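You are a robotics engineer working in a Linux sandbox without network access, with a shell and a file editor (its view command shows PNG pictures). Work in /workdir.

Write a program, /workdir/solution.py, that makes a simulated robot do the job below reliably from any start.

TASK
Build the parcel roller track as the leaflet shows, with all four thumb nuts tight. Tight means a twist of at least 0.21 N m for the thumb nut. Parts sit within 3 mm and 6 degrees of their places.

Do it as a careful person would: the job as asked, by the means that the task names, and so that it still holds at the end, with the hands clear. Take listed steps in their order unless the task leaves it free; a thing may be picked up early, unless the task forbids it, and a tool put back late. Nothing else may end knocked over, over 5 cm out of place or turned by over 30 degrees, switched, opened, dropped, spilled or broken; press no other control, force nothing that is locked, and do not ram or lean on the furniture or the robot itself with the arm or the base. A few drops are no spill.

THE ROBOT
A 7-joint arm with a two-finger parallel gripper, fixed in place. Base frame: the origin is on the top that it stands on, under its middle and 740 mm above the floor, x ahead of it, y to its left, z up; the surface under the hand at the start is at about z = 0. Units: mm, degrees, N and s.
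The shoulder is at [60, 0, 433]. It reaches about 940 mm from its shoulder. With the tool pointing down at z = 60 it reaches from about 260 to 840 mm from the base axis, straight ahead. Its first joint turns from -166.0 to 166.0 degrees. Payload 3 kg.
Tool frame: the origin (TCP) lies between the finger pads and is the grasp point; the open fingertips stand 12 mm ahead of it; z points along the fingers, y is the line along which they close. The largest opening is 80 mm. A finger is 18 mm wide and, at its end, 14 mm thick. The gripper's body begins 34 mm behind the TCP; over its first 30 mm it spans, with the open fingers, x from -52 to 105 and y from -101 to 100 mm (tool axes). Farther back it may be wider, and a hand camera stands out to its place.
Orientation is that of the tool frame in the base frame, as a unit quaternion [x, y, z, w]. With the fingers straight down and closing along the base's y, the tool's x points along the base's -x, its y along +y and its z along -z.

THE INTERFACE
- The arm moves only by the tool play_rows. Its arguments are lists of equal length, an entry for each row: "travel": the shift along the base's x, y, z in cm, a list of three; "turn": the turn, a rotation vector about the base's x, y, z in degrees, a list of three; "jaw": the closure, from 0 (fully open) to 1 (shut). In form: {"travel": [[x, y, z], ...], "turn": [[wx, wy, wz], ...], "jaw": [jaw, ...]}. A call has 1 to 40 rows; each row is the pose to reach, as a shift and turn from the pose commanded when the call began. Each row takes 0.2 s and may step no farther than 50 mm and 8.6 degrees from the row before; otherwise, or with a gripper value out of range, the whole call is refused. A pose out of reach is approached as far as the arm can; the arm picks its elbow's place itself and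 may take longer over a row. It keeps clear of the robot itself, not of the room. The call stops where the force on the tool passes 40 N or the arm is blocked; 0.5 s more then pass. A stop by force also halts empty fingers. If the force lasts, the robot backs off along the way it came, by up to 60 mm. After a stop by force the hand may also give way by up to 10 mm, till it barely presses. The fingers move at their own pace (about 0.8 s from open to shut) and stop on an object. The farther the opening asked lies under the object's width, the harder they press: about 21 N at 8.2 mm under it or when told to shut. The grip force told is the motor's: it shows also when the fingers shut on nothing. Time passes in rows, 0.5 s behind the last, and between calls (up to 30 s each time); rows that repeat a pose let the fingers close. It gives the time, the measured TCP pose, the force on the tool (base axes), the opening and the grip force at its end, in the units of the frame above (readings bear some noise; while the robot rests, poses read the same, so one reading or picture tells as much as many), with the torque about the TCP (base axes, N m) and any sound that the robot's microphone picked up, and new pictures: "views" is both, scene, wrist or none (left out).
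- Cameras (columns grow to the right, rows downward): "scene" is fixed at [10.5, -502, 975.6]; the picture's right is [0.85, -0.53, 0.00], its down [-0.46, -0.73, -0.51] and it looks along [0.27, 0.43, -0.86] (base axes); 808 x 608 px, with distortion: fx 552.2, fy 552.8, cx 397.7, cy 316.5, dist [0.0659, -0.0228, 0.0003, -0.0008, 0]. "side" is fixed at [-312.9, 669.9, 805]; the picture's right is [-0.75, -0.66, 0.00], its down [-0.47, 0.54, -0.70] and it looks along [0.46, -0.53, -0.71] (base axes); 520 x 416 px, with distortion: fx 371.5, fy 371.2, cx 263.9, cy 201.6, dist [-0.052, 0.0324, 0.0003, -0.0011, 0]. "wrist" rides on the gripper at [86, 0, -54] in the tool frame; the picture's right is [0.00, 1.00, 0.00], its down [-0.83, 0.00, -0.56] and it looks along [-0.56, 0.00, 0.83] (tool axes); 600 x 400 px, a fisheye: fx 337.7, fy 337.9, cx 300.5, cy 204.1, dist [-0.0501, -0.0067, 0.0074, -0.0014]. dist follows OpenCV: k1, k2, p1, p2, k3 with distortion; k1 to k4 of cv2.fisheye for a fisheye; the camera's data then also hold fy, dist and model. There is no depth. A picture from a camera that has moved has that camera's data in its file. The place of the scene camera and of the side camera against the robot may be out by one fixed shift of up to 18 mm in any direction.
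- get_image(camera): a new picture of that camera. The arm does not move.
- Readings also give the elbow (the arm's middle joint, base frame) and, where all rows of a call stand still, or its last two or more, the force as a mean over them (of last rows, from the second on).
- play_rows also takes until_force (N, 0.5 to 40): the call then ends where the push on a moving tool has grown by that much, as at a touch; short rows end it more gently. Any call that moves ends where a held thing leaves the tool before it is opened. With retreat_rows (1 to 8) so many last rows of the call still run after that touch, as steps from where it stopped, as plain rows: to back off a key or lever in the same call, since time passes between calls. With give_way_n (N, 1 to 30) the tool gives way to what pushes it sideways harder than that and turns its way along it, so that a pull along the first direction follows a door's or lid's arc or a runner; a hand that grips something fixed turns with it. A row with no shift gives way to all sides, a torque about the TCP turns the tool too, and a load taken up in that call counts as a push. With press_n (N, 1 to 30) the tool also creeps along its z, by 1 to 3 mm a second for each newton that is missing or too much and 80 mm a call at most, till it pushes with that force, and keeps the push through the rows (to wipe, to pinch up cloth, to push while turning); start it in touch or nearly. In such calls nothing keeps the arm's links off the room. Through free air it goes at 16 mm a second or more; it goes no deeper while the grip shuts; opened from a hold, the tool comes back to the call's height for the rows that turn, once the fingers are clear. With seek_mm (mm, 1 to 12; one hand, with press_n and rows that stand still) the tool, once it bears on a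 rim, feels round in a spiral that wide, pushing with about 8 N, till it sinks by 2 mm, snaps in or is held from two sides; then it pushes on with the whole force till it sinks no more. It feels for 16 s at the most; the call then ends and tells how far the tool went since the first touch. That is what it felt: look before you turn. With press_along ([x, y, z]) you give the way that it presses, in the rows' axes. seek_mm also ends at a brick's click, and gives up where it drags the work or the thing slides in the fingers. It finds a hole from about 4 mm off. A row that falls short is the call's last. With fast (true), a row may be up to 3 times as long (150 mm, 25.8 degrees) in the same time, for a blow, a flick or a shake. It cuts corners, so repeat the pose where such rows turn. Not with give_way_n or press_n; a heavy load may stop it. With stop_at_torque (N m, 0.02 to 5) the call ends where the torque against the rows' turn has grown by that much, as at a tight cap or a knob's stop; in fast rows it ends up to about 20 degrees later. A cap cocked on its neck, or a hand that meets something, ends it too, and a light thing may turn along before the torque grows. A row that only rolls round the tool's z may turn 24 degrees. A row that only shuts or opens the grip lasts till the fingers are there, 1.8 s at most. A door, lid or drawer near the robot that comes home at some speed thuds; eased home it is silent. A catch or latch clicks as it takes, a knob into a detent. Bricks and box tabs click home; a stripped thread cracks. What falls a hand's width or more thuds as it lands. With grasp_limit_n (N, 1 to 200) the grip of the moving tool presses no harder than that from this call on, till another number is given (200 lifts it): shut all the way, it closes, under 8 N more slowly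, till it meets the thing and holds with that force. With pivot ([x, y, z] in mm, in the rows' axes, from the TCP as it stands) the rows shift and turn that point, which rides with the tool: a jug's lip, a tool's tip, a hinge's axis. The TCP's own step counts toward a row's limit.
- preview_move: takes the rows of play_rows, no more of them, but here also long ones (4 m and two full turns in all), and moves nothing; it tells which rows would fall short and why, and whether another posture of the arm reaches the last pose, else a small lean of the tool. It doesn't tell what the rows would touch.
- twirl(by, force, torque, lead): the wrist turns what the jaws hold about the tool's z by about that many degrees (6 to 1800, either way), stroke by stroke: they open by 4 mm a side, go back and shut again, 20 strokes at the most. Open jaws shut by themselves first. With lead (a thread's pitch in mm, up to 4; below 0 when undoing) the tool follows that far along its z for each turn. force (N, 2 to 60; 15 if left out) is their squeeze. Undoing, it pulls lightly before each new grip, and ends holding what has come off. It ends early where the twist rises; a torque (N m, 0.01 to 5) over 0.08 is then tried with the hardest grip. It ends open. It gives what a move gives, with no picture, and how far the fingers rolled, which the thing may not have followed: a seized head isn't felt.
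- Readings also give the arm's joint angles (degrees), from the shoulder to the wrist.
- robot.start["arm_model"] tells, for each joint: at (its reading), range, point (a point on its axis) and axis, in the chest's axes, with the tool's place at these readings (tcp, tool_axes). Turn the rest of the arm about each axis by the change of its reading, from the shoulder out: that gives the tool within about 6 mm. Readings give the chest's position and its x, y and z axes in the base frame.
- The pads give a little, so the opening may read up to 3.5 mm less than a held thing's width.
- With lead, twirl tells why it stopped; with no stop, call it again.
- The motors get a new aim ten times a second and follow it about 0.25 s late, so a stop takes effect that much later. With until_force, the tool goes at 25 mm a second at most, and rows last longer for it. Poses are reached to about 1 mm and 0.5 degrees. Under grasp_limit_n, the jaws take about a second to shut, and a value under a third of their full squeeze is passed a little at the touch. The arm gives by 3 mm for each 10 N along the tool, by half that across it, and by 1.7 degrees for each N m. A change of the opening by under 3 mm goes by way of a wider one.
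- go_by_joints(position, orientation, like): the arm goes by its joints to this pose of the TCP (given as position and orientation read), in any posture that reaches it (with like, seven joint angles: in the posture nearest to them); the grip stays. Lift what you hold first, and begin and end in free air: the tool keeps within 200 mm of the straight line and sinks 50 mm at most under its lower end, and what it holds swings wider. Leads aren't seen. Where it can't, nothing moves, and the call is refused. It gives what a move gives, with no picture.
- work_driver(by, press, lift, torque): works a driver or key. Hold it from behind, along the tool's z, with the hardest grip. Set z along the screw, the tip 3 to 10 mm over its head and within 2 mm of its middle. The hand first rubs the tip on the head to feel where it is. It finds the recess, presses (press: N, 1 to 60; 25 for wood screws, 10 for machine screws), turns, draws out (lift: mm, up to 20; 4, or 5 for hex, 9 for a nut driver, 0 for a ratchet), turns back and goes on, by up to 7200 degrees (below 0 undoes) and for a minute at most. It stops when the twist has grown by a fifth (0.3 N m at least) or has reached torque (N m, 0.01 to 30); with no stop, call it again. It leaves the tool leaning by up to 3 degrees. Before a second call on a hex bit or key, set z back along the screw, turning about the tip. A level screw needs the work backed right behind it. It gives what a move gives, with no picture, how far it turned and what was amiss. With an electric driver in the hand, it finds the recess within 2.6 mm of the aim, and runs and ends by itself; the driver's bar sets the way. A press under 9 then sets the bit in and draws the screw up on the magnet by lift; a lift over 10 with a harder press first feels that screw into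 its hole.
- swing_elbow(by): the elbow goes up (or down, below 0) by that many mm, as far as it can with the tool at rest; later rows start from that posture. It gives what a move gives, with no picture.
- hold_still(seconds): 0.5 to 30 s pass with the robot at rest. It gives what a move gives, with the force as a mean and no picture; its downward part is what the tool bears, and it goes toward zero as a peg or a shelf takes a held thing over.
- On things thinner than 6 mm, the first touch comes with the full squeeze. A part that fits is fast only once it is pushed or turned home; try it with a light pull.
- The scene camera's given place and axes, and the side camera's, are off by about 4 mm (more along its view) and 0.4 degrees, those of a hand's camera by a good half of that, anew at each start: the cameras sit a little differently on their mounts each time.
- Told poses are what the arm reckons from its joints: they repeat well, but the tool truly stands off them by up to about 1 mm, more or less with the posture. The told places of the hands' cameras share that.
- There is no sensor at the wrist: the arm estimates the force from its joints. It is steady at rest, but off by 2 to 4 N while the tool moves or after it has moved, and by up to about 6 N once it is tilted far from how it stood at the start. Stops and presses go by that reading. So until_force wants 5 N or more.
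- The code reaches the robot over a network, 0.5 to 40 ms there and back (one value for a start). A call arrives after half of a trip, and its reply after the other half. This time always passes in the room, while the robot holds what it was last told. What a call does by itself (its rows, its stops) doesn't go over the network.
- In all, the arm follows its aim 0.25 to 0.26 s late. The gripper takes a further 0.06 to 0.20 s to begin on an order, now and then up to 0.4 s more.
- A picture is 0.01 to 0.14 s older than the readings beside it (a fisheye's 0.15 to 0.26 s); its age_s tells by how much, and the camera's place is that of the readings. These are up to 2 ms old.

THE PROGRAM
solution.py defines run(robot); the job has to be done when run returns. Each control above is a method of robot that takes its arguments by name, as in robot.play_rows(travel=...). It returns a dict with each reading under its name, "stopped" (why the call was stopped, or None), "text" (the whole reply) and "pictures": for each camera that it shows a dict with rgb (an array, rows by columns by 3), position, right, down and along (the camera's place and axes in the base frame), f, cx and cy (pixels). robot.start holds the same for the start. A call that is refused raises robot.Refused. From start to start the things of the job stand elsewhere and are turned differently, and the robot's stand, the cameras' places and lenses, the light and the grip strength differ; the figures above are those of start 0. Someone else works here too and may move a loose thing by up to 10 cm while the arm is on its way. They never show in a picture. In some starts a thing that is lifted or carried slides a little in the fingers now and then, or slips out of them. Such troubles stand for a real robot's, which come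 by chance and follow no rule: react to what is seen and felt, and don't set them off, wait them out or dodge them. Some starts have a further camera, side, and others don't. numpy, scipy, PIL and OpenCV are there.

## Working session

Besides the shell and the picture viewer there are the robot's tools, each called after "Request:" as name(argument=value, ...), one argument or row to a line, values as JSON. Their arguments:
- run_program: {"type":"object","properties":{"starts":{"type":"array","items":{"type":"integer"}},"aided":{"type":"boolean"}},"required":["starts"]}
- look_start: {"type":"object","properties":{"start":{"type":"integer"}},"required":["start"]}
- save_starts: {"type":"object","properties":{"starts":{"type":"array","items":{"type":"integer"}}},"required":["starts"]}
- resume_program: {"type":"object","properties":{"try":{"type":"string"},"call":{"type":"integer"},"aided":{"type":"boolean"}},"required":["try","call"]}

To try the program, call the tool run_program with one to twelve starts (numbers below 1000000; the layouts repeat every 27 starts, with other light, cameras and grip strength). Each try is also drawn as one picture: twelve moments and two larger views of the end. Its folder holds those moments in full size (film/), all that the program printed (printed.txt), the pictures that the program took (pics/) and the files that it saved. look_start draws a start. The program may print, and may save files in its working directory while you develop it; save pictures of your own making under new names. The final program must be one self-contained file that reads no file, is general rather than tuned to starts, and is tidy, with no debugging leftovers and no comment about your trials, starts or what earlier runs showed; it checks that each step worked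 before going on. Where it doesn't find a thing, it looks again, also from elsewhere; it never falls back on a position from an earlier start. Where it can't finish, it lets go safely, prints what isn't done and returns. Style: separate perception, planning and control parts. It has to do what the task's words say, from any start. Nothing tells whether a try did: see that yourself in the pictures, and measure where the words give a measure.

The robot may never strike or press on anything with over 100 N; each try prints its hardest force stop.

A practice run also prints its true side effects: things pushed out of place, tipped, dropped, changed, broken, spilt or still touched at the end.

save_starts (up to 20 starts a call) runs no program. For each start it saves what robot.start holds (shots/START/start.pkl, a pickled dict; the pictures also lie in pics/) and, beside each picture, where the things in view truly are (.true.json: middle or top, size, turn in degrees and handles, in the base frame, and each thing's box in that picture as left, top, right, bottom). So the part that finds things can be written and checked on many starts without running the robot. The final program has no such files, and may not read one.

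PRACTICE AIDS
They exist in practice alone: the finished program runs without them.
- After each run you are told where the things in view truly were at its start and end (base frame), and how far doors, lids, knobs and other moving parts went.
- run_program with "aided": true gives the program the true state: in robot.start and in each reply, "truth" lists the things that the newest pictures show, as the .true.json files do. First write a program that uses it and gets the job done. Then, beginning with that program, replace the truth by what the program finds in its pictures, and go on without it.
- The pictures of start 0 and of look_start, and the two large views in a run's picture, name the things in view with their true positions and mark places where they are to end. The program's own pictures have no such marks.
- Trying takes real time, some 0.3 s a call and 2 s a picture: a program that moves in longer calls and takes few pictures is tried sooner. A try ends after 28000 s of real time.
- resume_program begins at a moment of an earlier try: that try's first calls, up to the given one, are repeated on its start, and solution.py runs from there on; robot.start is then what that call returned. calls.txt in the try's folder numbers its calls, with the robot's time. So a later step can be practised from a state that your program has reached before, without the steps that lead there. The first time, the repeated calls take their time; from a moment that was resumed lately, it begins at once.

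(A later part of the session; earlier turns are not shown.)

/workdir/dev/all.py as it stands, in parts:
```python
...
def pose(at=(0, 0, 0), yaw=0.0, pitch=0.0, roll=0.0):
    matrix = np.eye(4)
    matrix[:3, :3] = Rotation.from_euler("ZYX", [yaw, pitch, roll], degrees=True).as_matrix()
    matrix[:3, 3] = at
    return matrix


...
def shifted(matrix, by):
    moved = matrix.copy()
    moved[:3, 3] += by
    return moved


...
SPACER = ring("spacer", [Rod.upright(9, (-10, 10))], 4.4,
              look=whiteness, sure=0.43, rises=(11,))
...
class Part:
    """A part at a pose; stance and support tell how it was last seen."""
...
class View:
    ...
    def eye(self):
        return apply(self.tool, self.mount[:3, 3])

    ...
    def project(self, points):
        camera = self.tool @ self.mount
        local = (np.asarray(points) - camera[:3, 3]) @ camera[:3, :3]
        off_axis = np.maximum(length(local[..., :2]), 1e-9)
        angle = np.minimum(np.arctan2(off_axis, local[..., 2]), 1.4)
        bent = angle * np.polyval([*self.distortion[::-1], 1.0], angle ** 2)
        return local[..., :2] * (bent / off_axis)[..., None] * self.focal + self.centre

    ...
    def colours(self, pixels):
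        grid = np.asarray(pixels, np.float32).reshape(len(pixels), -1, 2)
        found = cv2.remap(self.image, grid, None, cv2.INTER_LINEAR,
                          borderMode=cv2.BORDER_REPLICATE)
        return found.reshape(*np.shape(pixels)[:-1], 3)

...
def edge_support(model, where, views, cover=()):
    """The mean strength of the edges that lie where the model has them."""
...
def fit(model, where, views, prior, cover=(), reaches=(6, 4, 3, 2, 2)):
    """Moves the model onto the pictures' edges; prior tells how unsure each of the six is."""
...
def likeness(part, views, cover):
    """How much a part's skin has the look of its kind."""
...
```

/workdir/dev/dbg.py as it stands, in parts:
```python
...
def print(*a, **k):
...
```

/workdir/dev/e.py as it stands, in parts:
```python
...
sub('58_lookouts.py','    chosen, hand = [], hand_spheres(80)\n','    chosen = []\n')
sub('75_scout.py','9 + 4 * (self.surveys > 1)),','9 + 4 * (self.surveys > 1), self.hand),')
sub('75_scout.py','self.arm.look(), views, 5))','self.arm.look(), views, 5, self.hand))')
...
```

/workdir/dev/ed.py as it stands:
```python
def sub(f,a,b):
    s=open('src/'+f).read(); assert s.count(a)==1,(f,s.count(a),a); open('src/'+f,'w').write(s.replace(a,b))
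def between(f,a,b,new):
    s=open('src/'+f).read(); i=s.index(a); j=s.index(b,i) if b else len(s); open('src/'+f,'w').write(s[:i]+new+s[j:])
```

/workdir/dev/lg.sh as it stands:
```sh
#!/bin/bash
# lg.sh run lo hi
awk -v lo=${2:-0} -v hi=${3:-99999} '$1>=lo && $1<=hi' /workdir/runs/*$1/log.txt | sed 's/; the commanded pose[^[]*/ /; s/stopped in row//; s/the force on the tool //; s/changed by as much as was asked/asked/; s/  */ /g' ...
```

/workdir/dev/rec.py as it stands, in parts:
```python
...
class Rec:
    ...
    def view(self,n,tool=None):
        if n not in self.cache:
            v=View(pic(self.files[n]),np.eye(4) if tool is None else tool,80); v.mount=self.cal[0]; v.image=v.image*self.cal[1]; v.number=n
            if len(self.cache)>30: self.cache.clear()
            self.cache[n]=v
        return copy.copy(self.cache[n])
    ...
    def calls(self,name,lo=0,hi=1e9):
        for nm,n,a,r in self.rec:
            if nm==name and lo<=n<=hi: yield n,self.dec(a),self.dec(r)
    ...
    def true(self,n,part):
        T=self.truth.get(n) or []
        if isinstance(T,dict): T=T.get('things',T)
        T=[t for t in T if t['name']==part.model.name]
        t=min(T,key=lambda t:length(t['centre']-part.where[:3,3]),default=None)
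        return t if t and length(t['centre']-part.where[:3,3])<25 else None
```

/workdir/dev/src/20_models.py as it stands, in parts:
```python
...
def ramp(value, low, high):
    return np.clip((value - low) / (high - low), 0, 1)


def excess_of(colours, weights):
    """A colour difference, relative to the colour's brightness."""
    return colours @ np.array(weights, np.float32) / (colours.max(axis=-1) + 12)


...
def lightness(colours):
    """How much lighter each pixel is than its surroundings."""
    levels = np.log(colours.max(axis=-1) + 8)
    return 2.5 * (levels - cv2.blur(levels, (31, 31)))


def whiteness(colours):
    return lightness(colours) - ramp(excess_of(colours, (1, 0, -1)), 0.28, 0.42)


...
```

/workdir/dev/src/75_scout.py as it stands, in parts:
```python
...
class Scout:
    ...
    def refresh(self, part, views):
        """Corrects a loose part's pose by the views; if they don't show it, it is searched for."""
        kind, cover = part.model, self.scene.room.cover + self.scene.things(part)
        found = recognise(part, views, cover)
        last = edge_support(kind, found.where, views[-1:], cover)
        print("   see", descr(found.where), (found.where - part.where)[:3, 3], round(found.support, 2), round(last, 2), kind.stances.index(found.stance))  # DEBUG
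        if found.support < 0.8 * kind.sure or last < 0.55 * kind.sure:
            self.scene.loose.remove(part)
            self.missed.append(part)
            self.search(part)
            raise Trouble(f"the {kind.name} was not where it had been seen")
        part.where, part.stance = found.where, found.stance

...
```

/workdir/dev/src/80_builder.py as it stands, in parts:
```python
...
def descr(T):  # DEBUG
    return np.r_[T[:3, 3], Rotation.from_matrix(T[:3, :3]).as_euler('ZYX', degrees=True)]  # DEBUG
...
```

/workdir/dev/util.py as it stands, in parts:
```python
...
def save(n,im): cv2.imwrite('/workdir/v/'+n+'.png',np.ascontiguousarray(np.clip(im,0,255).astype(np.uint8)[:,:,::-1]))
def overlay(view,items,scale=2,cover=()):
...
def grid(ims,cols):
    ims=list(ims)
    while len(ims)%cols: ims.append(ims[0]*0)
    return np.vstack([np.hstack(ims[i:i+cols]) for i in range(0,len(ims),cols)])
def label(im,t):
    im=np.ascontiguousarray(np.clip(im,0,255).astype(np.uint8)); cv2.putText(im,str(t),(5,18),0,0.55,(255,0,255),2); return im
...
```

```bash
cd /workdir/dev; cat > t70.py <<'E'
from rec import *
r=Rec('041_start14')
ims=[]
for n,a,res in r.calls('examine',155,180):
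    part,views,cover,rise=a
    if part.model is not SPACER: continue
    print(n,descr(part.where)[:3],descr(res.where)[:3],round(res.support,2),round(likeness(res,views,cover),2),[v.number for v in views],part.stance is SPACER.stances[0], r.true(n,part) and r.true(n,part)['centre'])
for n in sorted(r.tools):
    if 155<=n<=183:
        v=r.view(n,r.tools[n][0]); p=Part(SPACER,pose((194.5,-156.8,11)))
        c=v.project(p.where[:3,3]).astype(int)
        im=overlay(v,[(SPACER,p.where)],1)
        print(n,c,v.eye.round())
        ims.append(label(im,n))
save('a',grid(ims,3))
E
OMP_NUM_THREADS=1 python3 t70.py
```

```text
157 [ 193.6  -156.8    12.61] [ 194.47 -156.34   13.44] 0.0 0.19 [157] True [194.0, -157.0, 10.0]
157 [ 193.6  -156.8    12.61] [ 194.42 -156.27   13.78] 0.0 0.19 [157] False [194.0, -157.0, 10.0]
157 [ 193.6  -156.8    12.61] [ 197.76 -162.15    7.07] 0.0 -1.12 [157] False [194.0, -157.0, 10.0]
157 [ 193.6  -156.8    12.61] [ 194.64 -158.39    7.04] 0.0 -1.24 [157] False [194.0, -157.0, 10.0]
157 [ 193.6  -156.8    12.61] [ 195.78 -159.57    6.48] 0.0 -0.36 [157] False [194.0, -157.0, 10.0]
157 [ 193.6  -156.8    12.61] [ 194.29 -156.36   12.14] 0.0 -0.36 [157] False [194.0, -157.0, 10.0]
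157 [ 193.6  -156.8    12.61] [ 193.6  -156.8    12.61] 0.0 0.19 [157] False [194.0, -157.0, 10.0]
157 [ 193.6  -156.8    12.61] [ 193.6  -156.8    12.61] 0.0 -0.48 [157] False [194.0, -157.0, 10.0]
157 [ 193.6  -156.8    12.61] [ 193.6  -156.8    12.61] 0.0 -1.32 [157] False [194.0, -157.0, 10.0]
157 [ 193.6  -156.8    12.61] [ 193.6  -156.8    12.61] 0.0 -0.52 [157] False [194.0, -157.0, 10.0]
157 [ 193.6  -156.8    12.61] [ 193.6  -156.8    12.61] 0.0 -0.37 [157] False [194.0, -157.0, 10.0]
169 [ 193.49 -156.69    9.11] [ 194.93 -157.02   11.38] 0.61 0.38 [169] True [194.0, -157.0, 10.0]
169 [ 193.49 -156.69    9.11] [ 194.93 -157.02   11.45] 0.61 0.38 [169] False [194.0, -157.0, 10.0]
169 [ 193.49 -156.69    9.11] [ 195.95 -162.89    6.7 ] 0.0 -0.51 [169] False [194.0, -157.0, 10.0]
169 [ 193.49 -156.69    9.11] [ 199.99 -160.84    6.88] 0.0 -0.19 [169] False [194.0, -157.0, 10.0]
169 [ 193.49 -156.69    9.11] [ 195.06 -157.06    9.  ] 0.0 -0.11 [169] False [194.0, -157.0, 10.0]
169 [ 193.49 -156.69    9.11] [ 194.86 -157.02    9.32] 0.0 -0.06 [169] False [194.0, -157.0, 10.0]
177 [ 194.93 -157.02   11.38] [ 195.08 -157.29   10.68] 0.41 0.45 [169, 177] True [194.0, -157.0, 10.0]
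177 [ 194.93 -157.02   11.38] [ 195.11 -157.3    10.63] 0.42 0.46 [169, 177] False [194.0, -157.0, 10.0]
177 [ 194.93 -157.02   11.38] [ 194.09 -156.87    9.73] 0.0 -0.58 [169, 177] False [194.0, -157.0, 10.0]
177 [ 194.93 -157.02   11.38] [ 195.65 -156.93    4.77] 0.0 -0.62 [169, 177] False [194.0, -157.0, 10.0]
177 [ 194.93 -157.02   11.38] [ 195.08 -157.14    8.9 ] 0.0 -0.66 [169, 177] False [194.0, -157.0, 10.0]
177 [ 194.93 -157.02   11.38] [ 195.12 -157.17    8.81] 0.0 -0.66 [169, 177] False [194.0, -157.0, 10.0]
157 [304 134] [ 164. -108.  151.]
162 [306 137] [ 175. -263.  259.]
164 [298 135] [ 283. -157.  266.]
169 [303 138] [ 164. -108.  148.]
177 [303 181] [ 280. -156.  159.]
181 [306 135] [ 178. -264.  259.]
183 [296 135] [ 286. -155.  265.]<sys>:0: UserWarning: Gimbal lock detected. Setting third angle to zero since it is not possible to uniquely determine all angles.
```

View /workdir/v/a.png

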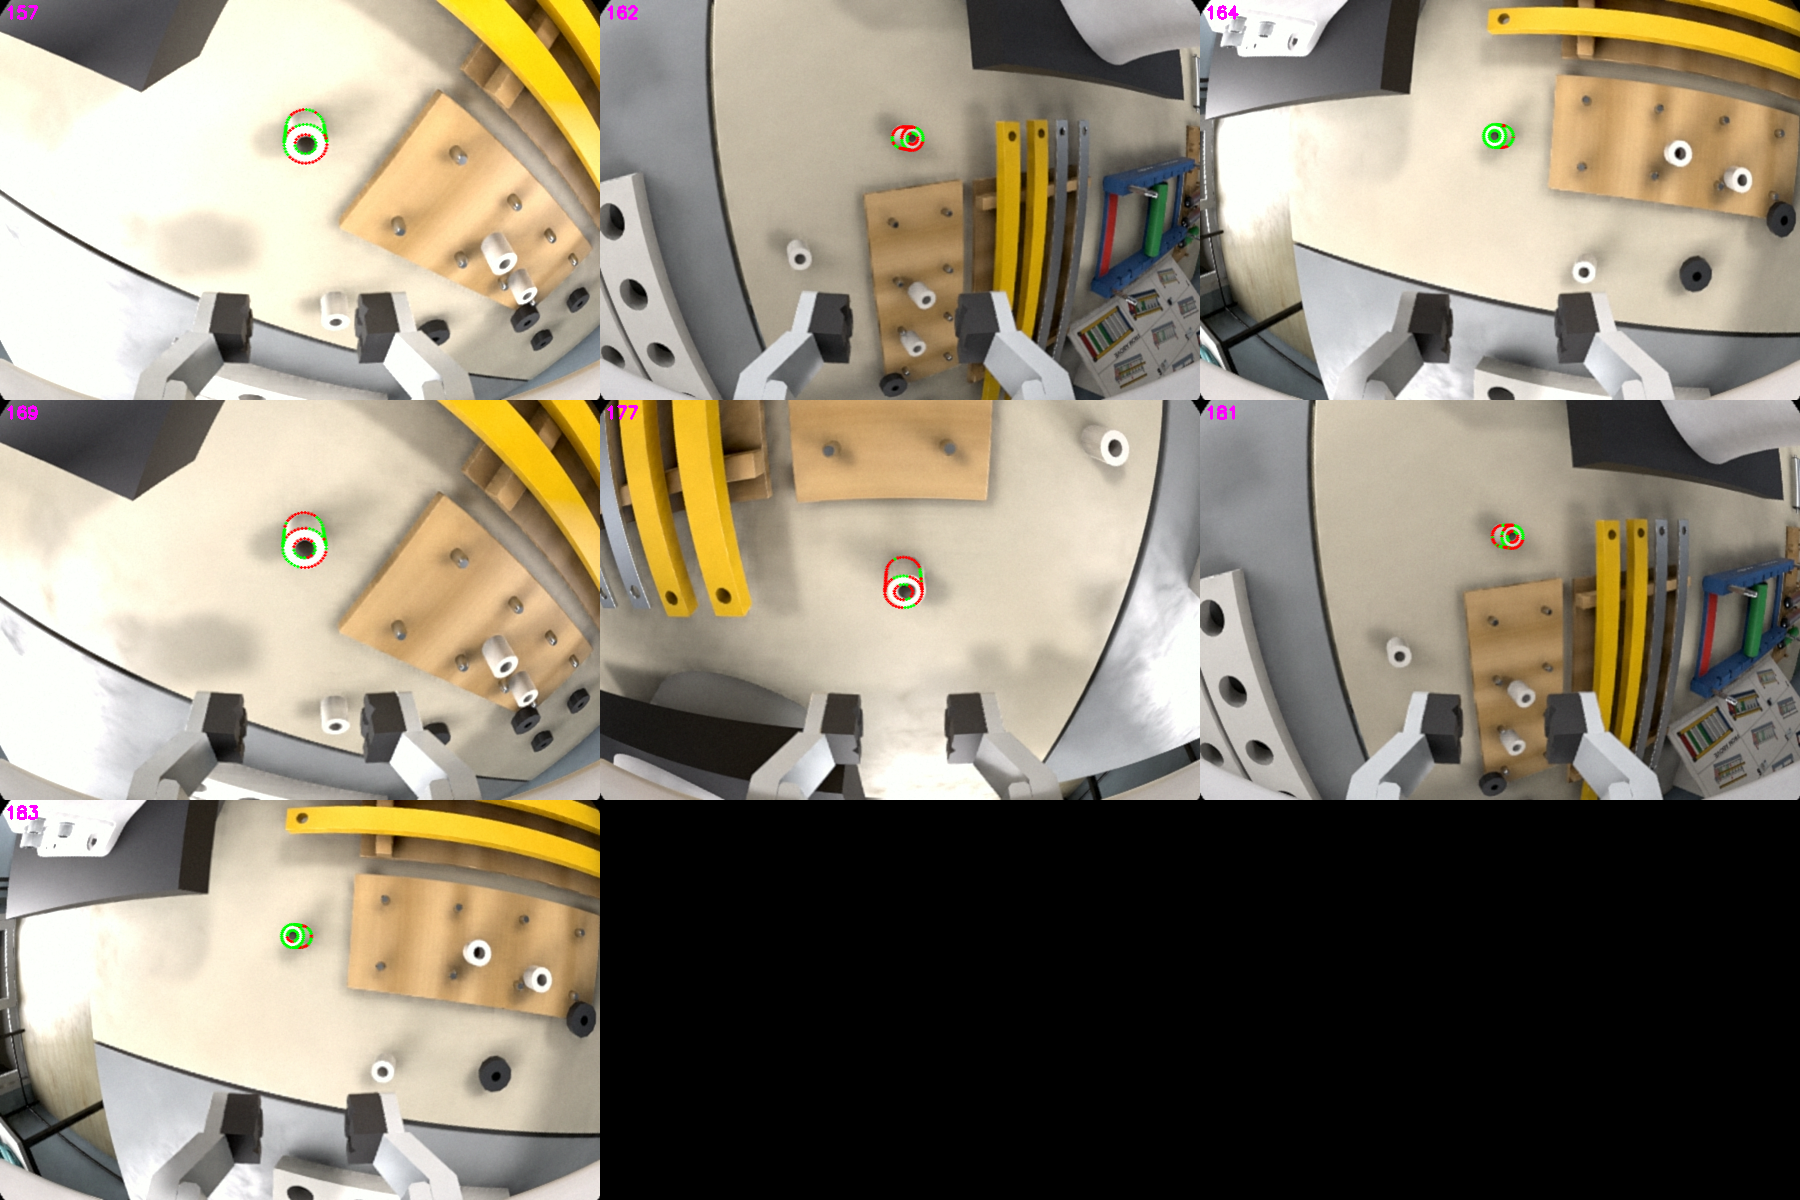

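```bash
cd /workdir/dev; cat src/20_models.py; cat src/25_scene.py
```

```text
# ======================================================================================
# The parts in their own axes: x runs along a part, and the fingers close along its y
# ======================================================================================

def ramp(value, low, high):
    return np.clip((value - low) / (high - low), 0, 1)


def excess_of(colours, weights):
    """A colour difference, relative to the colour's brightness."""
    return colours @ np.array(weights, np.float32) / (colours.max(axis=-1) + 12)


def blue(colours):
    return ramp(excess_of(colours, (-1, 0, 1)), 0.2, 0.36)


def green(colours):
    return ramp(np.minimum(excess_of(colours, (-1, 1, 0)), excess_of(colours, (0, 1, -1))),
                0.10, 0.25)


def red(colours):
    return ramp(excess_of(colours, (1, -1, 0)), 0.36, 0.48)


def yellow(colours):
    return ramp(excess_of(colours, (0, 1, -1)), 0.32, 0.48)


def yellowish(colours):
    """Yellow, even where glare has washed it out."""
    return ramp(excess_of(colours, (0, 1, -1)), 0.2, 0.34)


def woodiness(colours):
    return excess_of(colours, (1, 0, -1)) - red(colours) - yellow(colours)


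def grey(colours):
    """Bare metal and white plastic are cooler in colour than the table and the wooden racks."""
    return ramp(excess_of(colours, (-1, 0, 1)), -0.24, 0.02) * (1 - blue(colours)) * (1 - green(colours))


def lightness(colours):
    """How much lighter each pixel is than its surroundings."""
    levels = np.log(colours.max(axis=-1) + 8)
    return 2.5 * (levels - cv2.blur(levels, (31, 31)))


def whiteness(colours):
    return lightness(colours) - ramp(excess_of(colours, (1, 0, -1)), 0.28, 0.42)


def darkness(colours):
    return -lightness(colours)


@dataclass(eq=False)
class Model:
    """A part's solids and the colour to look for; lines are edges that no solid accounts for."""
    name: str
    solids: list
    tint: object = None
    step: float = 3.0
    lines: list = field(default_factory=list)

    def edges(self, eye):
        pieces = [solid.edges(eye, self.step) for solid in self.solids]
        pieces += [line_samples(*np.array(line, float), self.step) for line in self.lines]
        points, directions = (np.vstack(column) for column in zip(*pieces))
        seen = ~hidden([solid.grown(-0.05) for solid in self.solids], eye, points)
        return points[seen], directions[seen]


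@dataclass(eq=False)
class Stance:
    """A way for a part to lie.

    It has the range of the middle's height, half the size from above, the turn from the part's
    upright pose, and how far it may roll and pitch from that.
    """
    heights: tuple
    outline: tuple
    turn: np.ndarray = field(default_factory=pose)
    sway: tuple = (0, 0)

    @property
    def is_round(self):
        return self.outline[0] == self.outline[1]


@dataclass(eq=False)
class Kind(Model):
    """A kind of loose part, how it is told from its surroundings and how it may be gripped.

    half is half its size, and sure is the edge support that leaves no doubt of a find. The grip
    lies one of the rises above its middle and one of the slides along it, and leans by a pitch.
    Each of the twins is a pose in which it looks the same, and each of the skews is a move that
    the closing fingers can give it. Let go at a slant of up to righting, it falls upright.
    """
    look: object = None
    sure: float = 0.0
    half: tuple = ()
    stances: tuple = ()
    rises: tuple = ()
    slides: tuple = (0,)
    pitches: tuple = (0, 12, -12, 24, -24, 31, 38, 45)
    twins: tuple = (pose(), pose(yaw=180))
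    skews: tuple = ()
    righting: float = 0.0

    @property
    def width(self):
        return 2 * self.half[1]

    @property
    def is_ring(self):
        return self.half[0] == self.half[1]

    @property
    def is_bar(self):
        return self.half[0] > 100

    @property
    def is_roller(self):
        return self.half[1] == self.half[2]

    @property
    def skin(self):
        """Points at which the part shows its own colour from any side."""
        if self.is_ring:
            return Rod(pose(), np.multiply(self.half, (0.75, 0.75, 1))).rim(1, 9)[0]
        return np.outer(np.linspace(-0.75, 0.75, 12), (self.half[0], 0, 0))

    @property
    def ends(self):
        return np.outer((-1, 1), (0 if self.is_ring else self.half[0] - 13, 0, 0))


def roller(name, tint):
    solids = [Rod.along_x(15, (-63, 63)), Rod.along_x(14.6, (-64.5, 64.5)),
              Rod.along_x(3.8, (66, 77.6)), Rod.along_x(3.8, (-77.6, -66))]
    stances = [Stance(heights, (64, 15), sway=(0, pitch))
               for heights, pitch in (((15, 27), 4), ((22, 42), 16), ((42, 68), 16))]
    return Kind(name, solids, tint, 2.0, look=tint or grey, sure=0.37, half=(78, 15, 15),
                stances=stances, rises=(4, 7.5, 11), slides=(0, 22, -22, 43, -43),
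                righting=9,
                twins=[pose(yaw=yaw, roll=roll) for yaw in (0, 180) for roll in range(-36, 37, 6)],
                skews=[pose((0, -1.5, 0)), pose((0, 1.5, 0))]
                + [pose(yaw=yaw) for yaw in (-15, 15, -28, 28, -40, 40, -49, 49)])


def bar(name, thickness, tint, look):
    z = (-thickness / 2, thickness / 2)
    solids = [Box.spanning((-185, 185), (-9.5, 9.5), z), Bore.upright(4.7, z, (172, 0)),
              Bore.upright(4.7, z, (-172, 0))]
    stances = [Stance((z[1], z[1] + 20), (185, 9.5), sway=(0, 2)),
               Stance((9, 27), (185, 8), pose(roll=90), (35, 2)),
               Stance((22, 62), (185, 9.5), sway=(0, 8))]
    return Kind(name, solids, tint, 1.2, look=look, sure=0.47, half=(185, 9.5, z[1]),
                stances=stances, rises=(4, 6.5), slides=(0, 22, -22, 45, -45, 65, -65), pitches=(0, 12, -12),
                skews=[pose(roll=roll) for roll in (-5, 5, -10, 10)], righting=45)


def ring(name, solids, bore, **traits):
    """A part that goes over a stud; the first of its solids is the widest and the uppermost."""
    radius, top = solids[0].half[0], solids[0].frame[2, 3] + solids[0].half[2]
    stances = [Stance((top, top + 9), (radius, radius)),
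               Stance((top, top + 9), (radius, radius), sway=(30, 30)),
               Stance((radius - 1, radius + 9), (top, radius), pose(pitch=90), (0, 8)),
               Stance((20, 62), (radius, radius), sway=(20, 20)),
               Stance((20, 62), (top, radius), pose(pitch=90), (0, 8))]
    return Kind(name, solids + [Bore.upright(bore, (-top, top))], None, 1.5,
                half=(radius, radius, top), stances=stances, pitches=(0, 15, -15, 28, 38, 47, -38, -47),
                twins=[pose(yaw=yaw) for yaw in range(0, 360, 20)], righting=27, **traits)


STEEL_ROLLER = roller("steel roller", None)
BRAKE_ROLLER = roller("brake roller", green)
END_STOP = Kind("end stop", [Box.spanning((-62, 62), (-4, 4), (-25, 25)),
                             Box.spanning((62, 78), (-4, 4), (-25, -16)),
                             Box.spanning((-78, -62), (-4, 4), (-25, -16))],
                red, 2.5, look=red, sure=0.3, half=(78, 4, 25), stances=[Stance((25, 38), (64, 9))],
                rises=(19,), slides=(0, 20, -20, 40, -40),
                skews=[pose(roll=roll) for roll in (-6, 6, -12, 12, -18, 18)])
KEEPER_BAR = bar("keeper bar", 4, None, grey)
GUIDE_RAIL = bar("guide rail", 12, yellowish, yellow)
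SPACER = ring("spacer", [Rod.upright(9, (-10, 10))], 4.4,
              look=whiteness, sure=0.43, rises=(11,))
THUMB_NUT = ring("thumb nut", [Rod.upright(13.8, (-3.5, 7.5)), Rod.upright(8, (-7.5, -3.5))], 4.1,
                 look=darkness, sure=0.52, rises=(10.5,))
KINDS = [GUIDE_RAIL, KEEPER_BAR, BRAKE_ROLLER, STEEL_ROLLER, END_STOP, THUMB_NUT, SPACER]

RAIL_TOP, STUD_TOP = 40.0, 90.0
STUDS = list(itertools.product((-172, 172), (-78, 78)))
NOTCHES = [-140 + 42 * index for index in range(7)] + [147]


def frame_model():
    """The frame: x points to its red end."""
    solids = [Box.spanning((-185, 185), y, (4, RAIL_TOP)) for y in ((-88, -68), (68, 88))]
    solids += [Box.spanning((x - 15, x + 15), (-68, 68), (4, 11.5)) for x in (-165, 0, 165)]
    solids += [Rod.upright(3.95, (RAIL_TOP, STUD_TOP), stud) for stud in STUDS]
    lines = [((x + lip, 68.5 * side, RAIL_TOP), (x + lip, 79 * side, RAIL_TOP))
             for x, lip, side in itertools.product(NOTCHES, (-6.4, 6.4), (-1, 1))]
    return Model("frame", solids, None, 3.0, lines)


FRAME = frame_model()


def finger_solids(opening):
    """The fingers in the tool's axes, a little oversize."""
    solids = []
    for side in (-1, 1):
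        inner = side * opening / 2
        solids.append(Box.spanning((-10, 10), sorted((inner - side * 0.5, inner + side * 15)), (-9, 12)))
        solids.append(Box.spanning((-12, 12), sorted((inner + side * 2, inner + side * 30)), (-45, -7)))
    return solids


def finger_lines(side):
    """The edges of one open finger that the hand camera sees."""
    lines = [((9, 49.3, -5), (9, 49.3, 8)), ((9, 54.26, -5), (9, 54.26, 8)),
             ((9, 41, 9.09), (9, 52.5, 9.09)), ((7, 48.04, -6), (-7, 48.04, -6)),
             ((-8.28, 41, -6), (-8.28, 47.5, -6))]
    return list(np.array(lines) * (1, side, 1))


OPEN_FINGERS = Model("fingers", [], None, 0.5, finger_lines(-1) + finger_lines(1))
FINGER_WHITE = [(9, y, z) for y in (-51.8, 51.8) for z in range(-4, 8, 2)]


def outline(*corners):
    return list(zip(corners, corners[1:] + corners[:1]))


TABLE_HALF = (399, 599)
TABLE = Model("table", [], None, 12.0, outline(*[
    (x * TABLE_HALF[0], y * TABLE_HALF[1], 0) for x, y in ((-1, -1), (1, -1), (1, 1), (-1, 1))]))
LEAFLET = Model("leaflet", [], None, 8.0,
                outline((0, -210, 0), (148.5, -210, 257.2), (148.5, 210, 257.2), (0, 210, 0)))

# In the table's axes, x towards the wall: wall, window sill and what the next tables carry.
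FURNITURE = [Box.spanning((400, 900), (-2000, 2000), (-500, 2000)),
             Box.spanning((338, 400), (-2000, 2000), (296, 350)),
             Box.spanning((-400, 400), (680, 2000), (0, 100)),
             Box.spanning((-400, 400), (-2000, -680), (0, 100))]
LEAFLET_BOARD = Box(pose((77.7, 0, 126.6), pitch=30), (4, 212, 151))
GROUND = Box.spanning((-2000, 2000), (-2000, 2000), (-500, 0))
FRAME_BLOCK = Box.spanning((-187, 187), (-93, 93), (0, STUD_TOP))
RED_CROSSBAR = Box.spanning((130, 200), (-68, 68), (0, 75))


@dataclass(eq=False)
class Part:
    """A part at a pose; stance and support tell how it was last seen."""
    model: Kind
    where: np.ndarray
    stance: Stance = None
    support: float = 0.0

    @property
    def solids(self):
        return placed(self.model.solids, self.where)

    def offset_from(self, where):
        """How far its ends are from where they would be at another pose."""
        return float(length(apply(self.where, self.model.ends) - apply(where, self.model.ends)).max())


def solids_of(parts):
    return [solid for part in parts for solid in part.solids]


@dataclass
class Room:
    table: np.ndarray
    leaflet: np.ndarray

    @property
    def furniture(self):
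        solids = placed(FURNITURE, self.table) + [LEAFLET_BOARD.moved(self.leaflet)]
        return [solid.grown(2) for solid in solids]

    @property
    def cover(self):
        """What hides the table from the camera."""
        return OWN_BASE + self.furniture[1:2] + self.furniture[-1:]


class Racks:
    """The wooden racks, which are low plates with pegs, on the covered cells of a chart."""

    PLATE, PEGS = 8.0, 23.0

    def __init__(self, chart, covered):
        outside, inside = (np.maximum(ndimage.distance_transform_edt(cells) - 0.5, 0)
                           for cells in (~covered, covered))
        self.chart, self.margins = chart, chart.cell * (outside - inside)

    def margin(self, points):
        """How far the points lie beside the racks, as seen from above."""
        return self.chart.look_up(self.margins, points)

    def distance(self, points, heights):
        return signed_distance(np.stack([self.margin(points), points[..., 2] - heights], axis=-1))


@dataclass
class Scene:
    """What is known of the workplace.

    The built parts are kept in the frame's axes. felt holds spots where a finger met something,
    and failed the tool poses that went wrong.
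    """
    room: Room
    frame: np.ndarray
    racks: Racks
    loose: list = field(default_factory=list)
    built: list = field(default_factory=list)
    felt: list = field(default_factory=list)
    failed: list = field(default_factory=list)

    def work(self):
        """The solids of the frame and of all that has been built on it."""
        return placed(FRAME.solids + solids_of(self.built), self.frame)

    def things(self, without=None):
        return self.work() + solids_of(part for part in self.loose if part is not without)

    def obstacles(self, without=None):
        return [GROUND] + self.room.furniture + self.felt + self.things(without)

    def airspace(self, floor=58):
        """The generous bounds that the arm stays outside of; floor is the height of the clutter."""
        tall = [part.solids[0] for part in self.loose if part.where[2, 3] + part.model.half[2] > floor + 20]
        return [GROUND.grown(floor), FRAME_BLOCK.moved(self.frame)] + self.room.furniture + tall
```

```bash
cd /workdir/dev; cat > t71.py <<'E'
from rec import *
r=Rec('041_start14')
ims=[]
W=pose((195.08,-157.29,10.68))
for n in (157,169,177):
    v=r.view(n,r.tools[n][0]); c=v.project(W[:3,3]).astype(int)
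    f=fit(SPACER,W,[v],(2,2,0.5,0,0,0))
    print(n,edge_support(SPACER,W,[v]),f.support,f.where[:3,3])
    for w in (None,W,f.where):
        im=overlay(v,[(SPACER,w)] if w is not None else [],5)
        ims.append(im[5*(c[1]-40):5*(c[1]+40),5*(c[0]-40):5*(c[0]+40)])
save('a',grid(ims,3))
E
OMP_NUM_THREADS=1 python3 t71.py; ls /workdir/runs/*/rec.pkl; grep -h " see " /workdir/runs/0{39,40,41}*/log.txt | awk '{print $(NF-2), $(NF-1)}' | sort -k2 -n | head -20
```

```text
157 0.4712646600375577 0.4769548000997926 [ 194.93 -157.1    10.85]
169 0.6033350582329187 0.6047448939853486 [ 195.05 -157.23   10.81]
177 0.2239436590431147 0.5525403329971961 [ 194.85 -158.41   10.72]
/workdir/runs/036_start2/rec.pkl
/workdir/runs/036_start23/rec.pkl
/workdir/runs/036_start24/rec.pkl
/workdir/runs/036_start8/rec.pkl
/workdir/runs/037_start2/rec.pkl
/workdir/runs/037_start23/rec.pkl
/workdir/runs/037_start24/rec.pkl
/workdir/runs/037_start26/rec.pkl
/workdir/runs/038_start13/rec.pkl
/workdir/runs/038_start2/rec.pkl
/workdir/runs/038_start23/rec.pkl
/workdir/runs/038_start26/rec.pkl
/workdir/runs/039_start105/rec.pkl
/workdir/runs/039_start83/rec.pkl
/workdir/runs/039_start86/rec.pkl
/workdir/runs/039_start94/rec.pkl
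/workdir/runs/040_start14/rec.pkl
/workdir/runs/040_start24/rec.pkl
/workdir/runs/040_start5/rec.pkl
/workdir/runs/040_start8/rec.pkl
/workdir/runs/041_start14/rec.pkl
/workdir/runs/041_start20/rec.pkl
/workdir/runs/041_start24/rec.pkl
/workdir/runs/041_start8/rec.pkl
0.0 0.11
0.12 0.12
0.41 0.22
0.36 0.36
0.44 0.38
0.39 0.39
0.42 0.39
0.44 0.39
0.44 0.4
0.34 0.41
0.45 0.41
0.46 0.42
0.46 0.42
0.44 0.44
0.48 0.44
0.44 0.45
0.45 0.45
0.5 0.45
0.52 0.45
0.52 0.45
```

View /workdir/v/a.png

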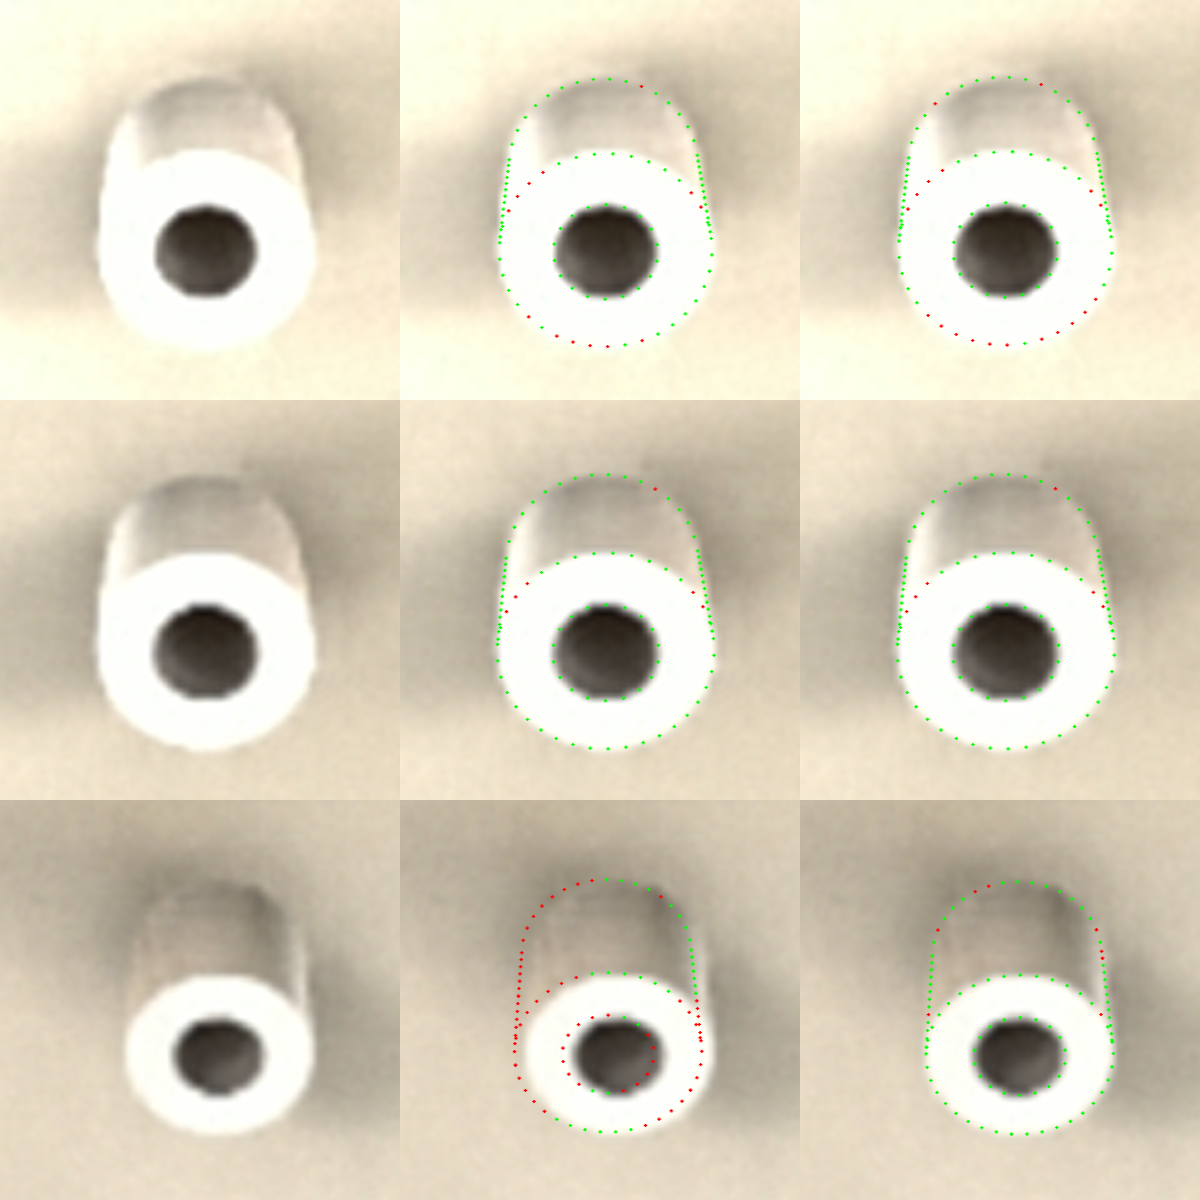

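```bash
cd /workdir/dev; cp -r src src_bak_s10; python3 - <<'E'
from ed import *
sub('20_models.py','''def whiteness(colours):
    return lightness(colours) - ramp(excess_of(colours, (1, 0, -1)), 0.28, 0.42)''','''def whiteness(colours):
    dazzle = 0.2 * ramp(colours.min(axis=-1), 220, 240)
    return lightness(colours) + dazzle - ramp(excess_of(colours, (1, 0, -1)), 0.28, 0.42)''')
sub('75_scout.py','''        last = edge_support(kind, found.where, views[-1:], cover)
''','''        last = fit(kind, found.where, views[-1:], (0.3, 0.3, 0.3, 0, 0, 0), cover, (4, 2)).support
''')
E
python3 build.py dbg.py; cat > t72.py <<'E'
from rec import *
r=Rec('041_start14')
W=pose((195.08,-157.29,10.68))
for n in (157,169,177):
    v=r.view(n,r.tools[n][0])
    print(n,fit(SPACER,W,[v],(0.3,0.3,0.3,0,0,0),(),(4,2)).support, likeness(Part(SPACER,W),[v],[]), [round(fit(SPACER,shifted(W,(d,d*.3,0)),[v],(0.3,0.3,0.3,0,0,0),(),(4,2)).support,2) for d in (2,3,5,8,12,30)])
E
OMP_NUM_THREADS=1 python3 t72.py; ./lg.sh 041_start14 40 143 150; cat t27b.py
```

```text
157 0.4764018446023934 0.37989577880272496 [0.11, 0.09, 0.16, 0.1, 0.09, 0.07]
169 0.6044437144995104 0.5701525211334229 [0.15, 0.1, 0.17, 0.11, 0.1, 0.08]
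177 0.5335799993343012 0.6739652890425462 [0.17, 0.18, 0.14, 0.12, 0.14, 0.07]
 40 117 see [577.5 661.8 15.8 150.6 0.6 0. ] [0.4 1. 1. ] 0.58 0.58 0
 40 117 pick 34 [ 43. 7.5 -24. ] 27 62 [ 55. 68. 1. 68. -29. 20. -108.]
 43 131 see [578.1 661.6 16.1 150.5 -0.3 0. ] [ 0.5 -0.2 0.3] 0.55 0.57 0
 46 137 miss [0. 0.2 0.8]
 47 138 gap 29.8
 49 140 place 1 4 [ 37. 25. 0. 133. 20. 43. 19.]
 54 148 held [ 6.7 0.2 4.2 0.3 14.3 0.1] 0.35
 54 148 frame 0.1 0.46
 54 148 place 1 4 [ 42. 20. -0. 143. 15. 25. 26.]
 56 150 held [-3.1 -0.2 -0.3 0.2 -0.4 -0. ] 0.41
 58 155 stop: 13: asked [389.1 291. 77.8]
 65 166 gauge [-0. 0.6 0. ] 0.46
 65 166 place 1 4 [ 38. 20. 3. 143. 13. 25. 28.]
 69 173 held [-0.6 0.2 -0.2 -0.2 0.9 0. ] 0.42
 69 173 frame 1.2 0.47
 74 184 wiggled to -5.7
 75 185 held [-0.4 0. 7.1 -0.3 9.2 -0. ] 0.46
 75 185 ends [18.1 -3.1]
 82 196 gauge [0.1 0. 0.1] 0.49
 82 196 place 1 4 [ 42. 19. -0. 148. 1. 13. 40.]
 86 204 held [-0.4 -0.1 0. -0.1 -0.3 0. ] 0.54
 86 204 frame 0.6 0.44
 91 215 wiggled to -5.5
 92 216 held [-0.4 -0. 6.7 0.2 8.5 0. ] 0.44
 92 216 ends [16.8 -2.3]
 99 227 gauge [0.6 0.3 0.4] 0.44
 99 227 Setback: regrip.
 99 227 set down [ -0.6 761.5 26.4] 8
 112 250 search [(array([-21. , 723.6, 13. , 59.8, 0. , 0. ]), 0.47)]
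 114 254 see [-11. 746.2 16. 46.4 4. -0.3] [10. 22.6 3. ] 0.12 0.12 0
 119 263 search [(array([ 33.6, 789.2, 13.2, 41.9, -0.1, -0. ]), 0.44)]
 119 263 Setback: the brake roller was not where it had been seen.
 122 268 see [ 32.6 788. 16. 42.2 -0. -0. ] [-1. -1.2 2.7] 0.64 0.64 0
 122 268 pick 5 [-0. 4. 0.] 6 36 [89. 69. 4. 58. 0. 48. 48.]
 125 274 see [ 32.2 788. 15.6 41.9 -0.4 -0. ] [-0.4 -0. -0.3] 0.56 0.51 0
 130 281 miss [ 0.1 -0.5 -0.7]
 131 282 gap 29.2
 133 285 place 1 4 [ 44. 19. 1. 153. -1. 8. -136.]
 138 293 held [ 0.1 -0. -0.2 0. 0.6 0. ] 0.33
 138 293 frame 1.7 0.51
 143 305 wiggled to -4.9
from rec import *
import sys
R=pickle.load(open('rooms2.pkl','rb'))
STOCK={GUIDE_RAIL:2,KEEPER_BAR:2,BRAKE_ROLLER:2,STEEL_ROLLER:5,END_STOP:1,THUMB_NUT:4,SPACER:4}
for arg in sys.argv[1:]:
    if arg.isdigit():
        n=int(arg); _,vs=survey(n); sc=Scene(Room(*R[n][:2]),R[n][2],None)
    else:
        r=Rec(arg); n=int(arg.split('start')[1]); vs=next(r.calls('find_parts'))[1][4]; s=r.dec(r.states[min(k for k in r.states if k)])[0]; sc=Scene(s.room,s.frame,None)
    tp=true_parts(n%27); t=time.time(); out=[]; S=Scout(None); S.scene=sc
    for k,c in STOCK.items():
        ps=S.find(k,c,sc.room.table,TABLE_HALF,vs); sc.loose+=ps; o=[]
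        for p in ps:
            d=min([length(p.where[:3,3]-q.where[:3,3]) for q in tp if q.model is k]+[99])
            o.append(f'{p.support*100:.0f}'+(f'*{d:.0f}' if 4<d<40 else '?' if d>=40 and not k.is_ring else '')+('' if p.stance is k.stances[0] else f'S{k.stances.index(p.stance)}'))
        out.append(','.join(o)+(' MISSING' if len(ps)<c else ''))
    print(arg,' | '.join(out),round(time.time()-t),flush=True)
```

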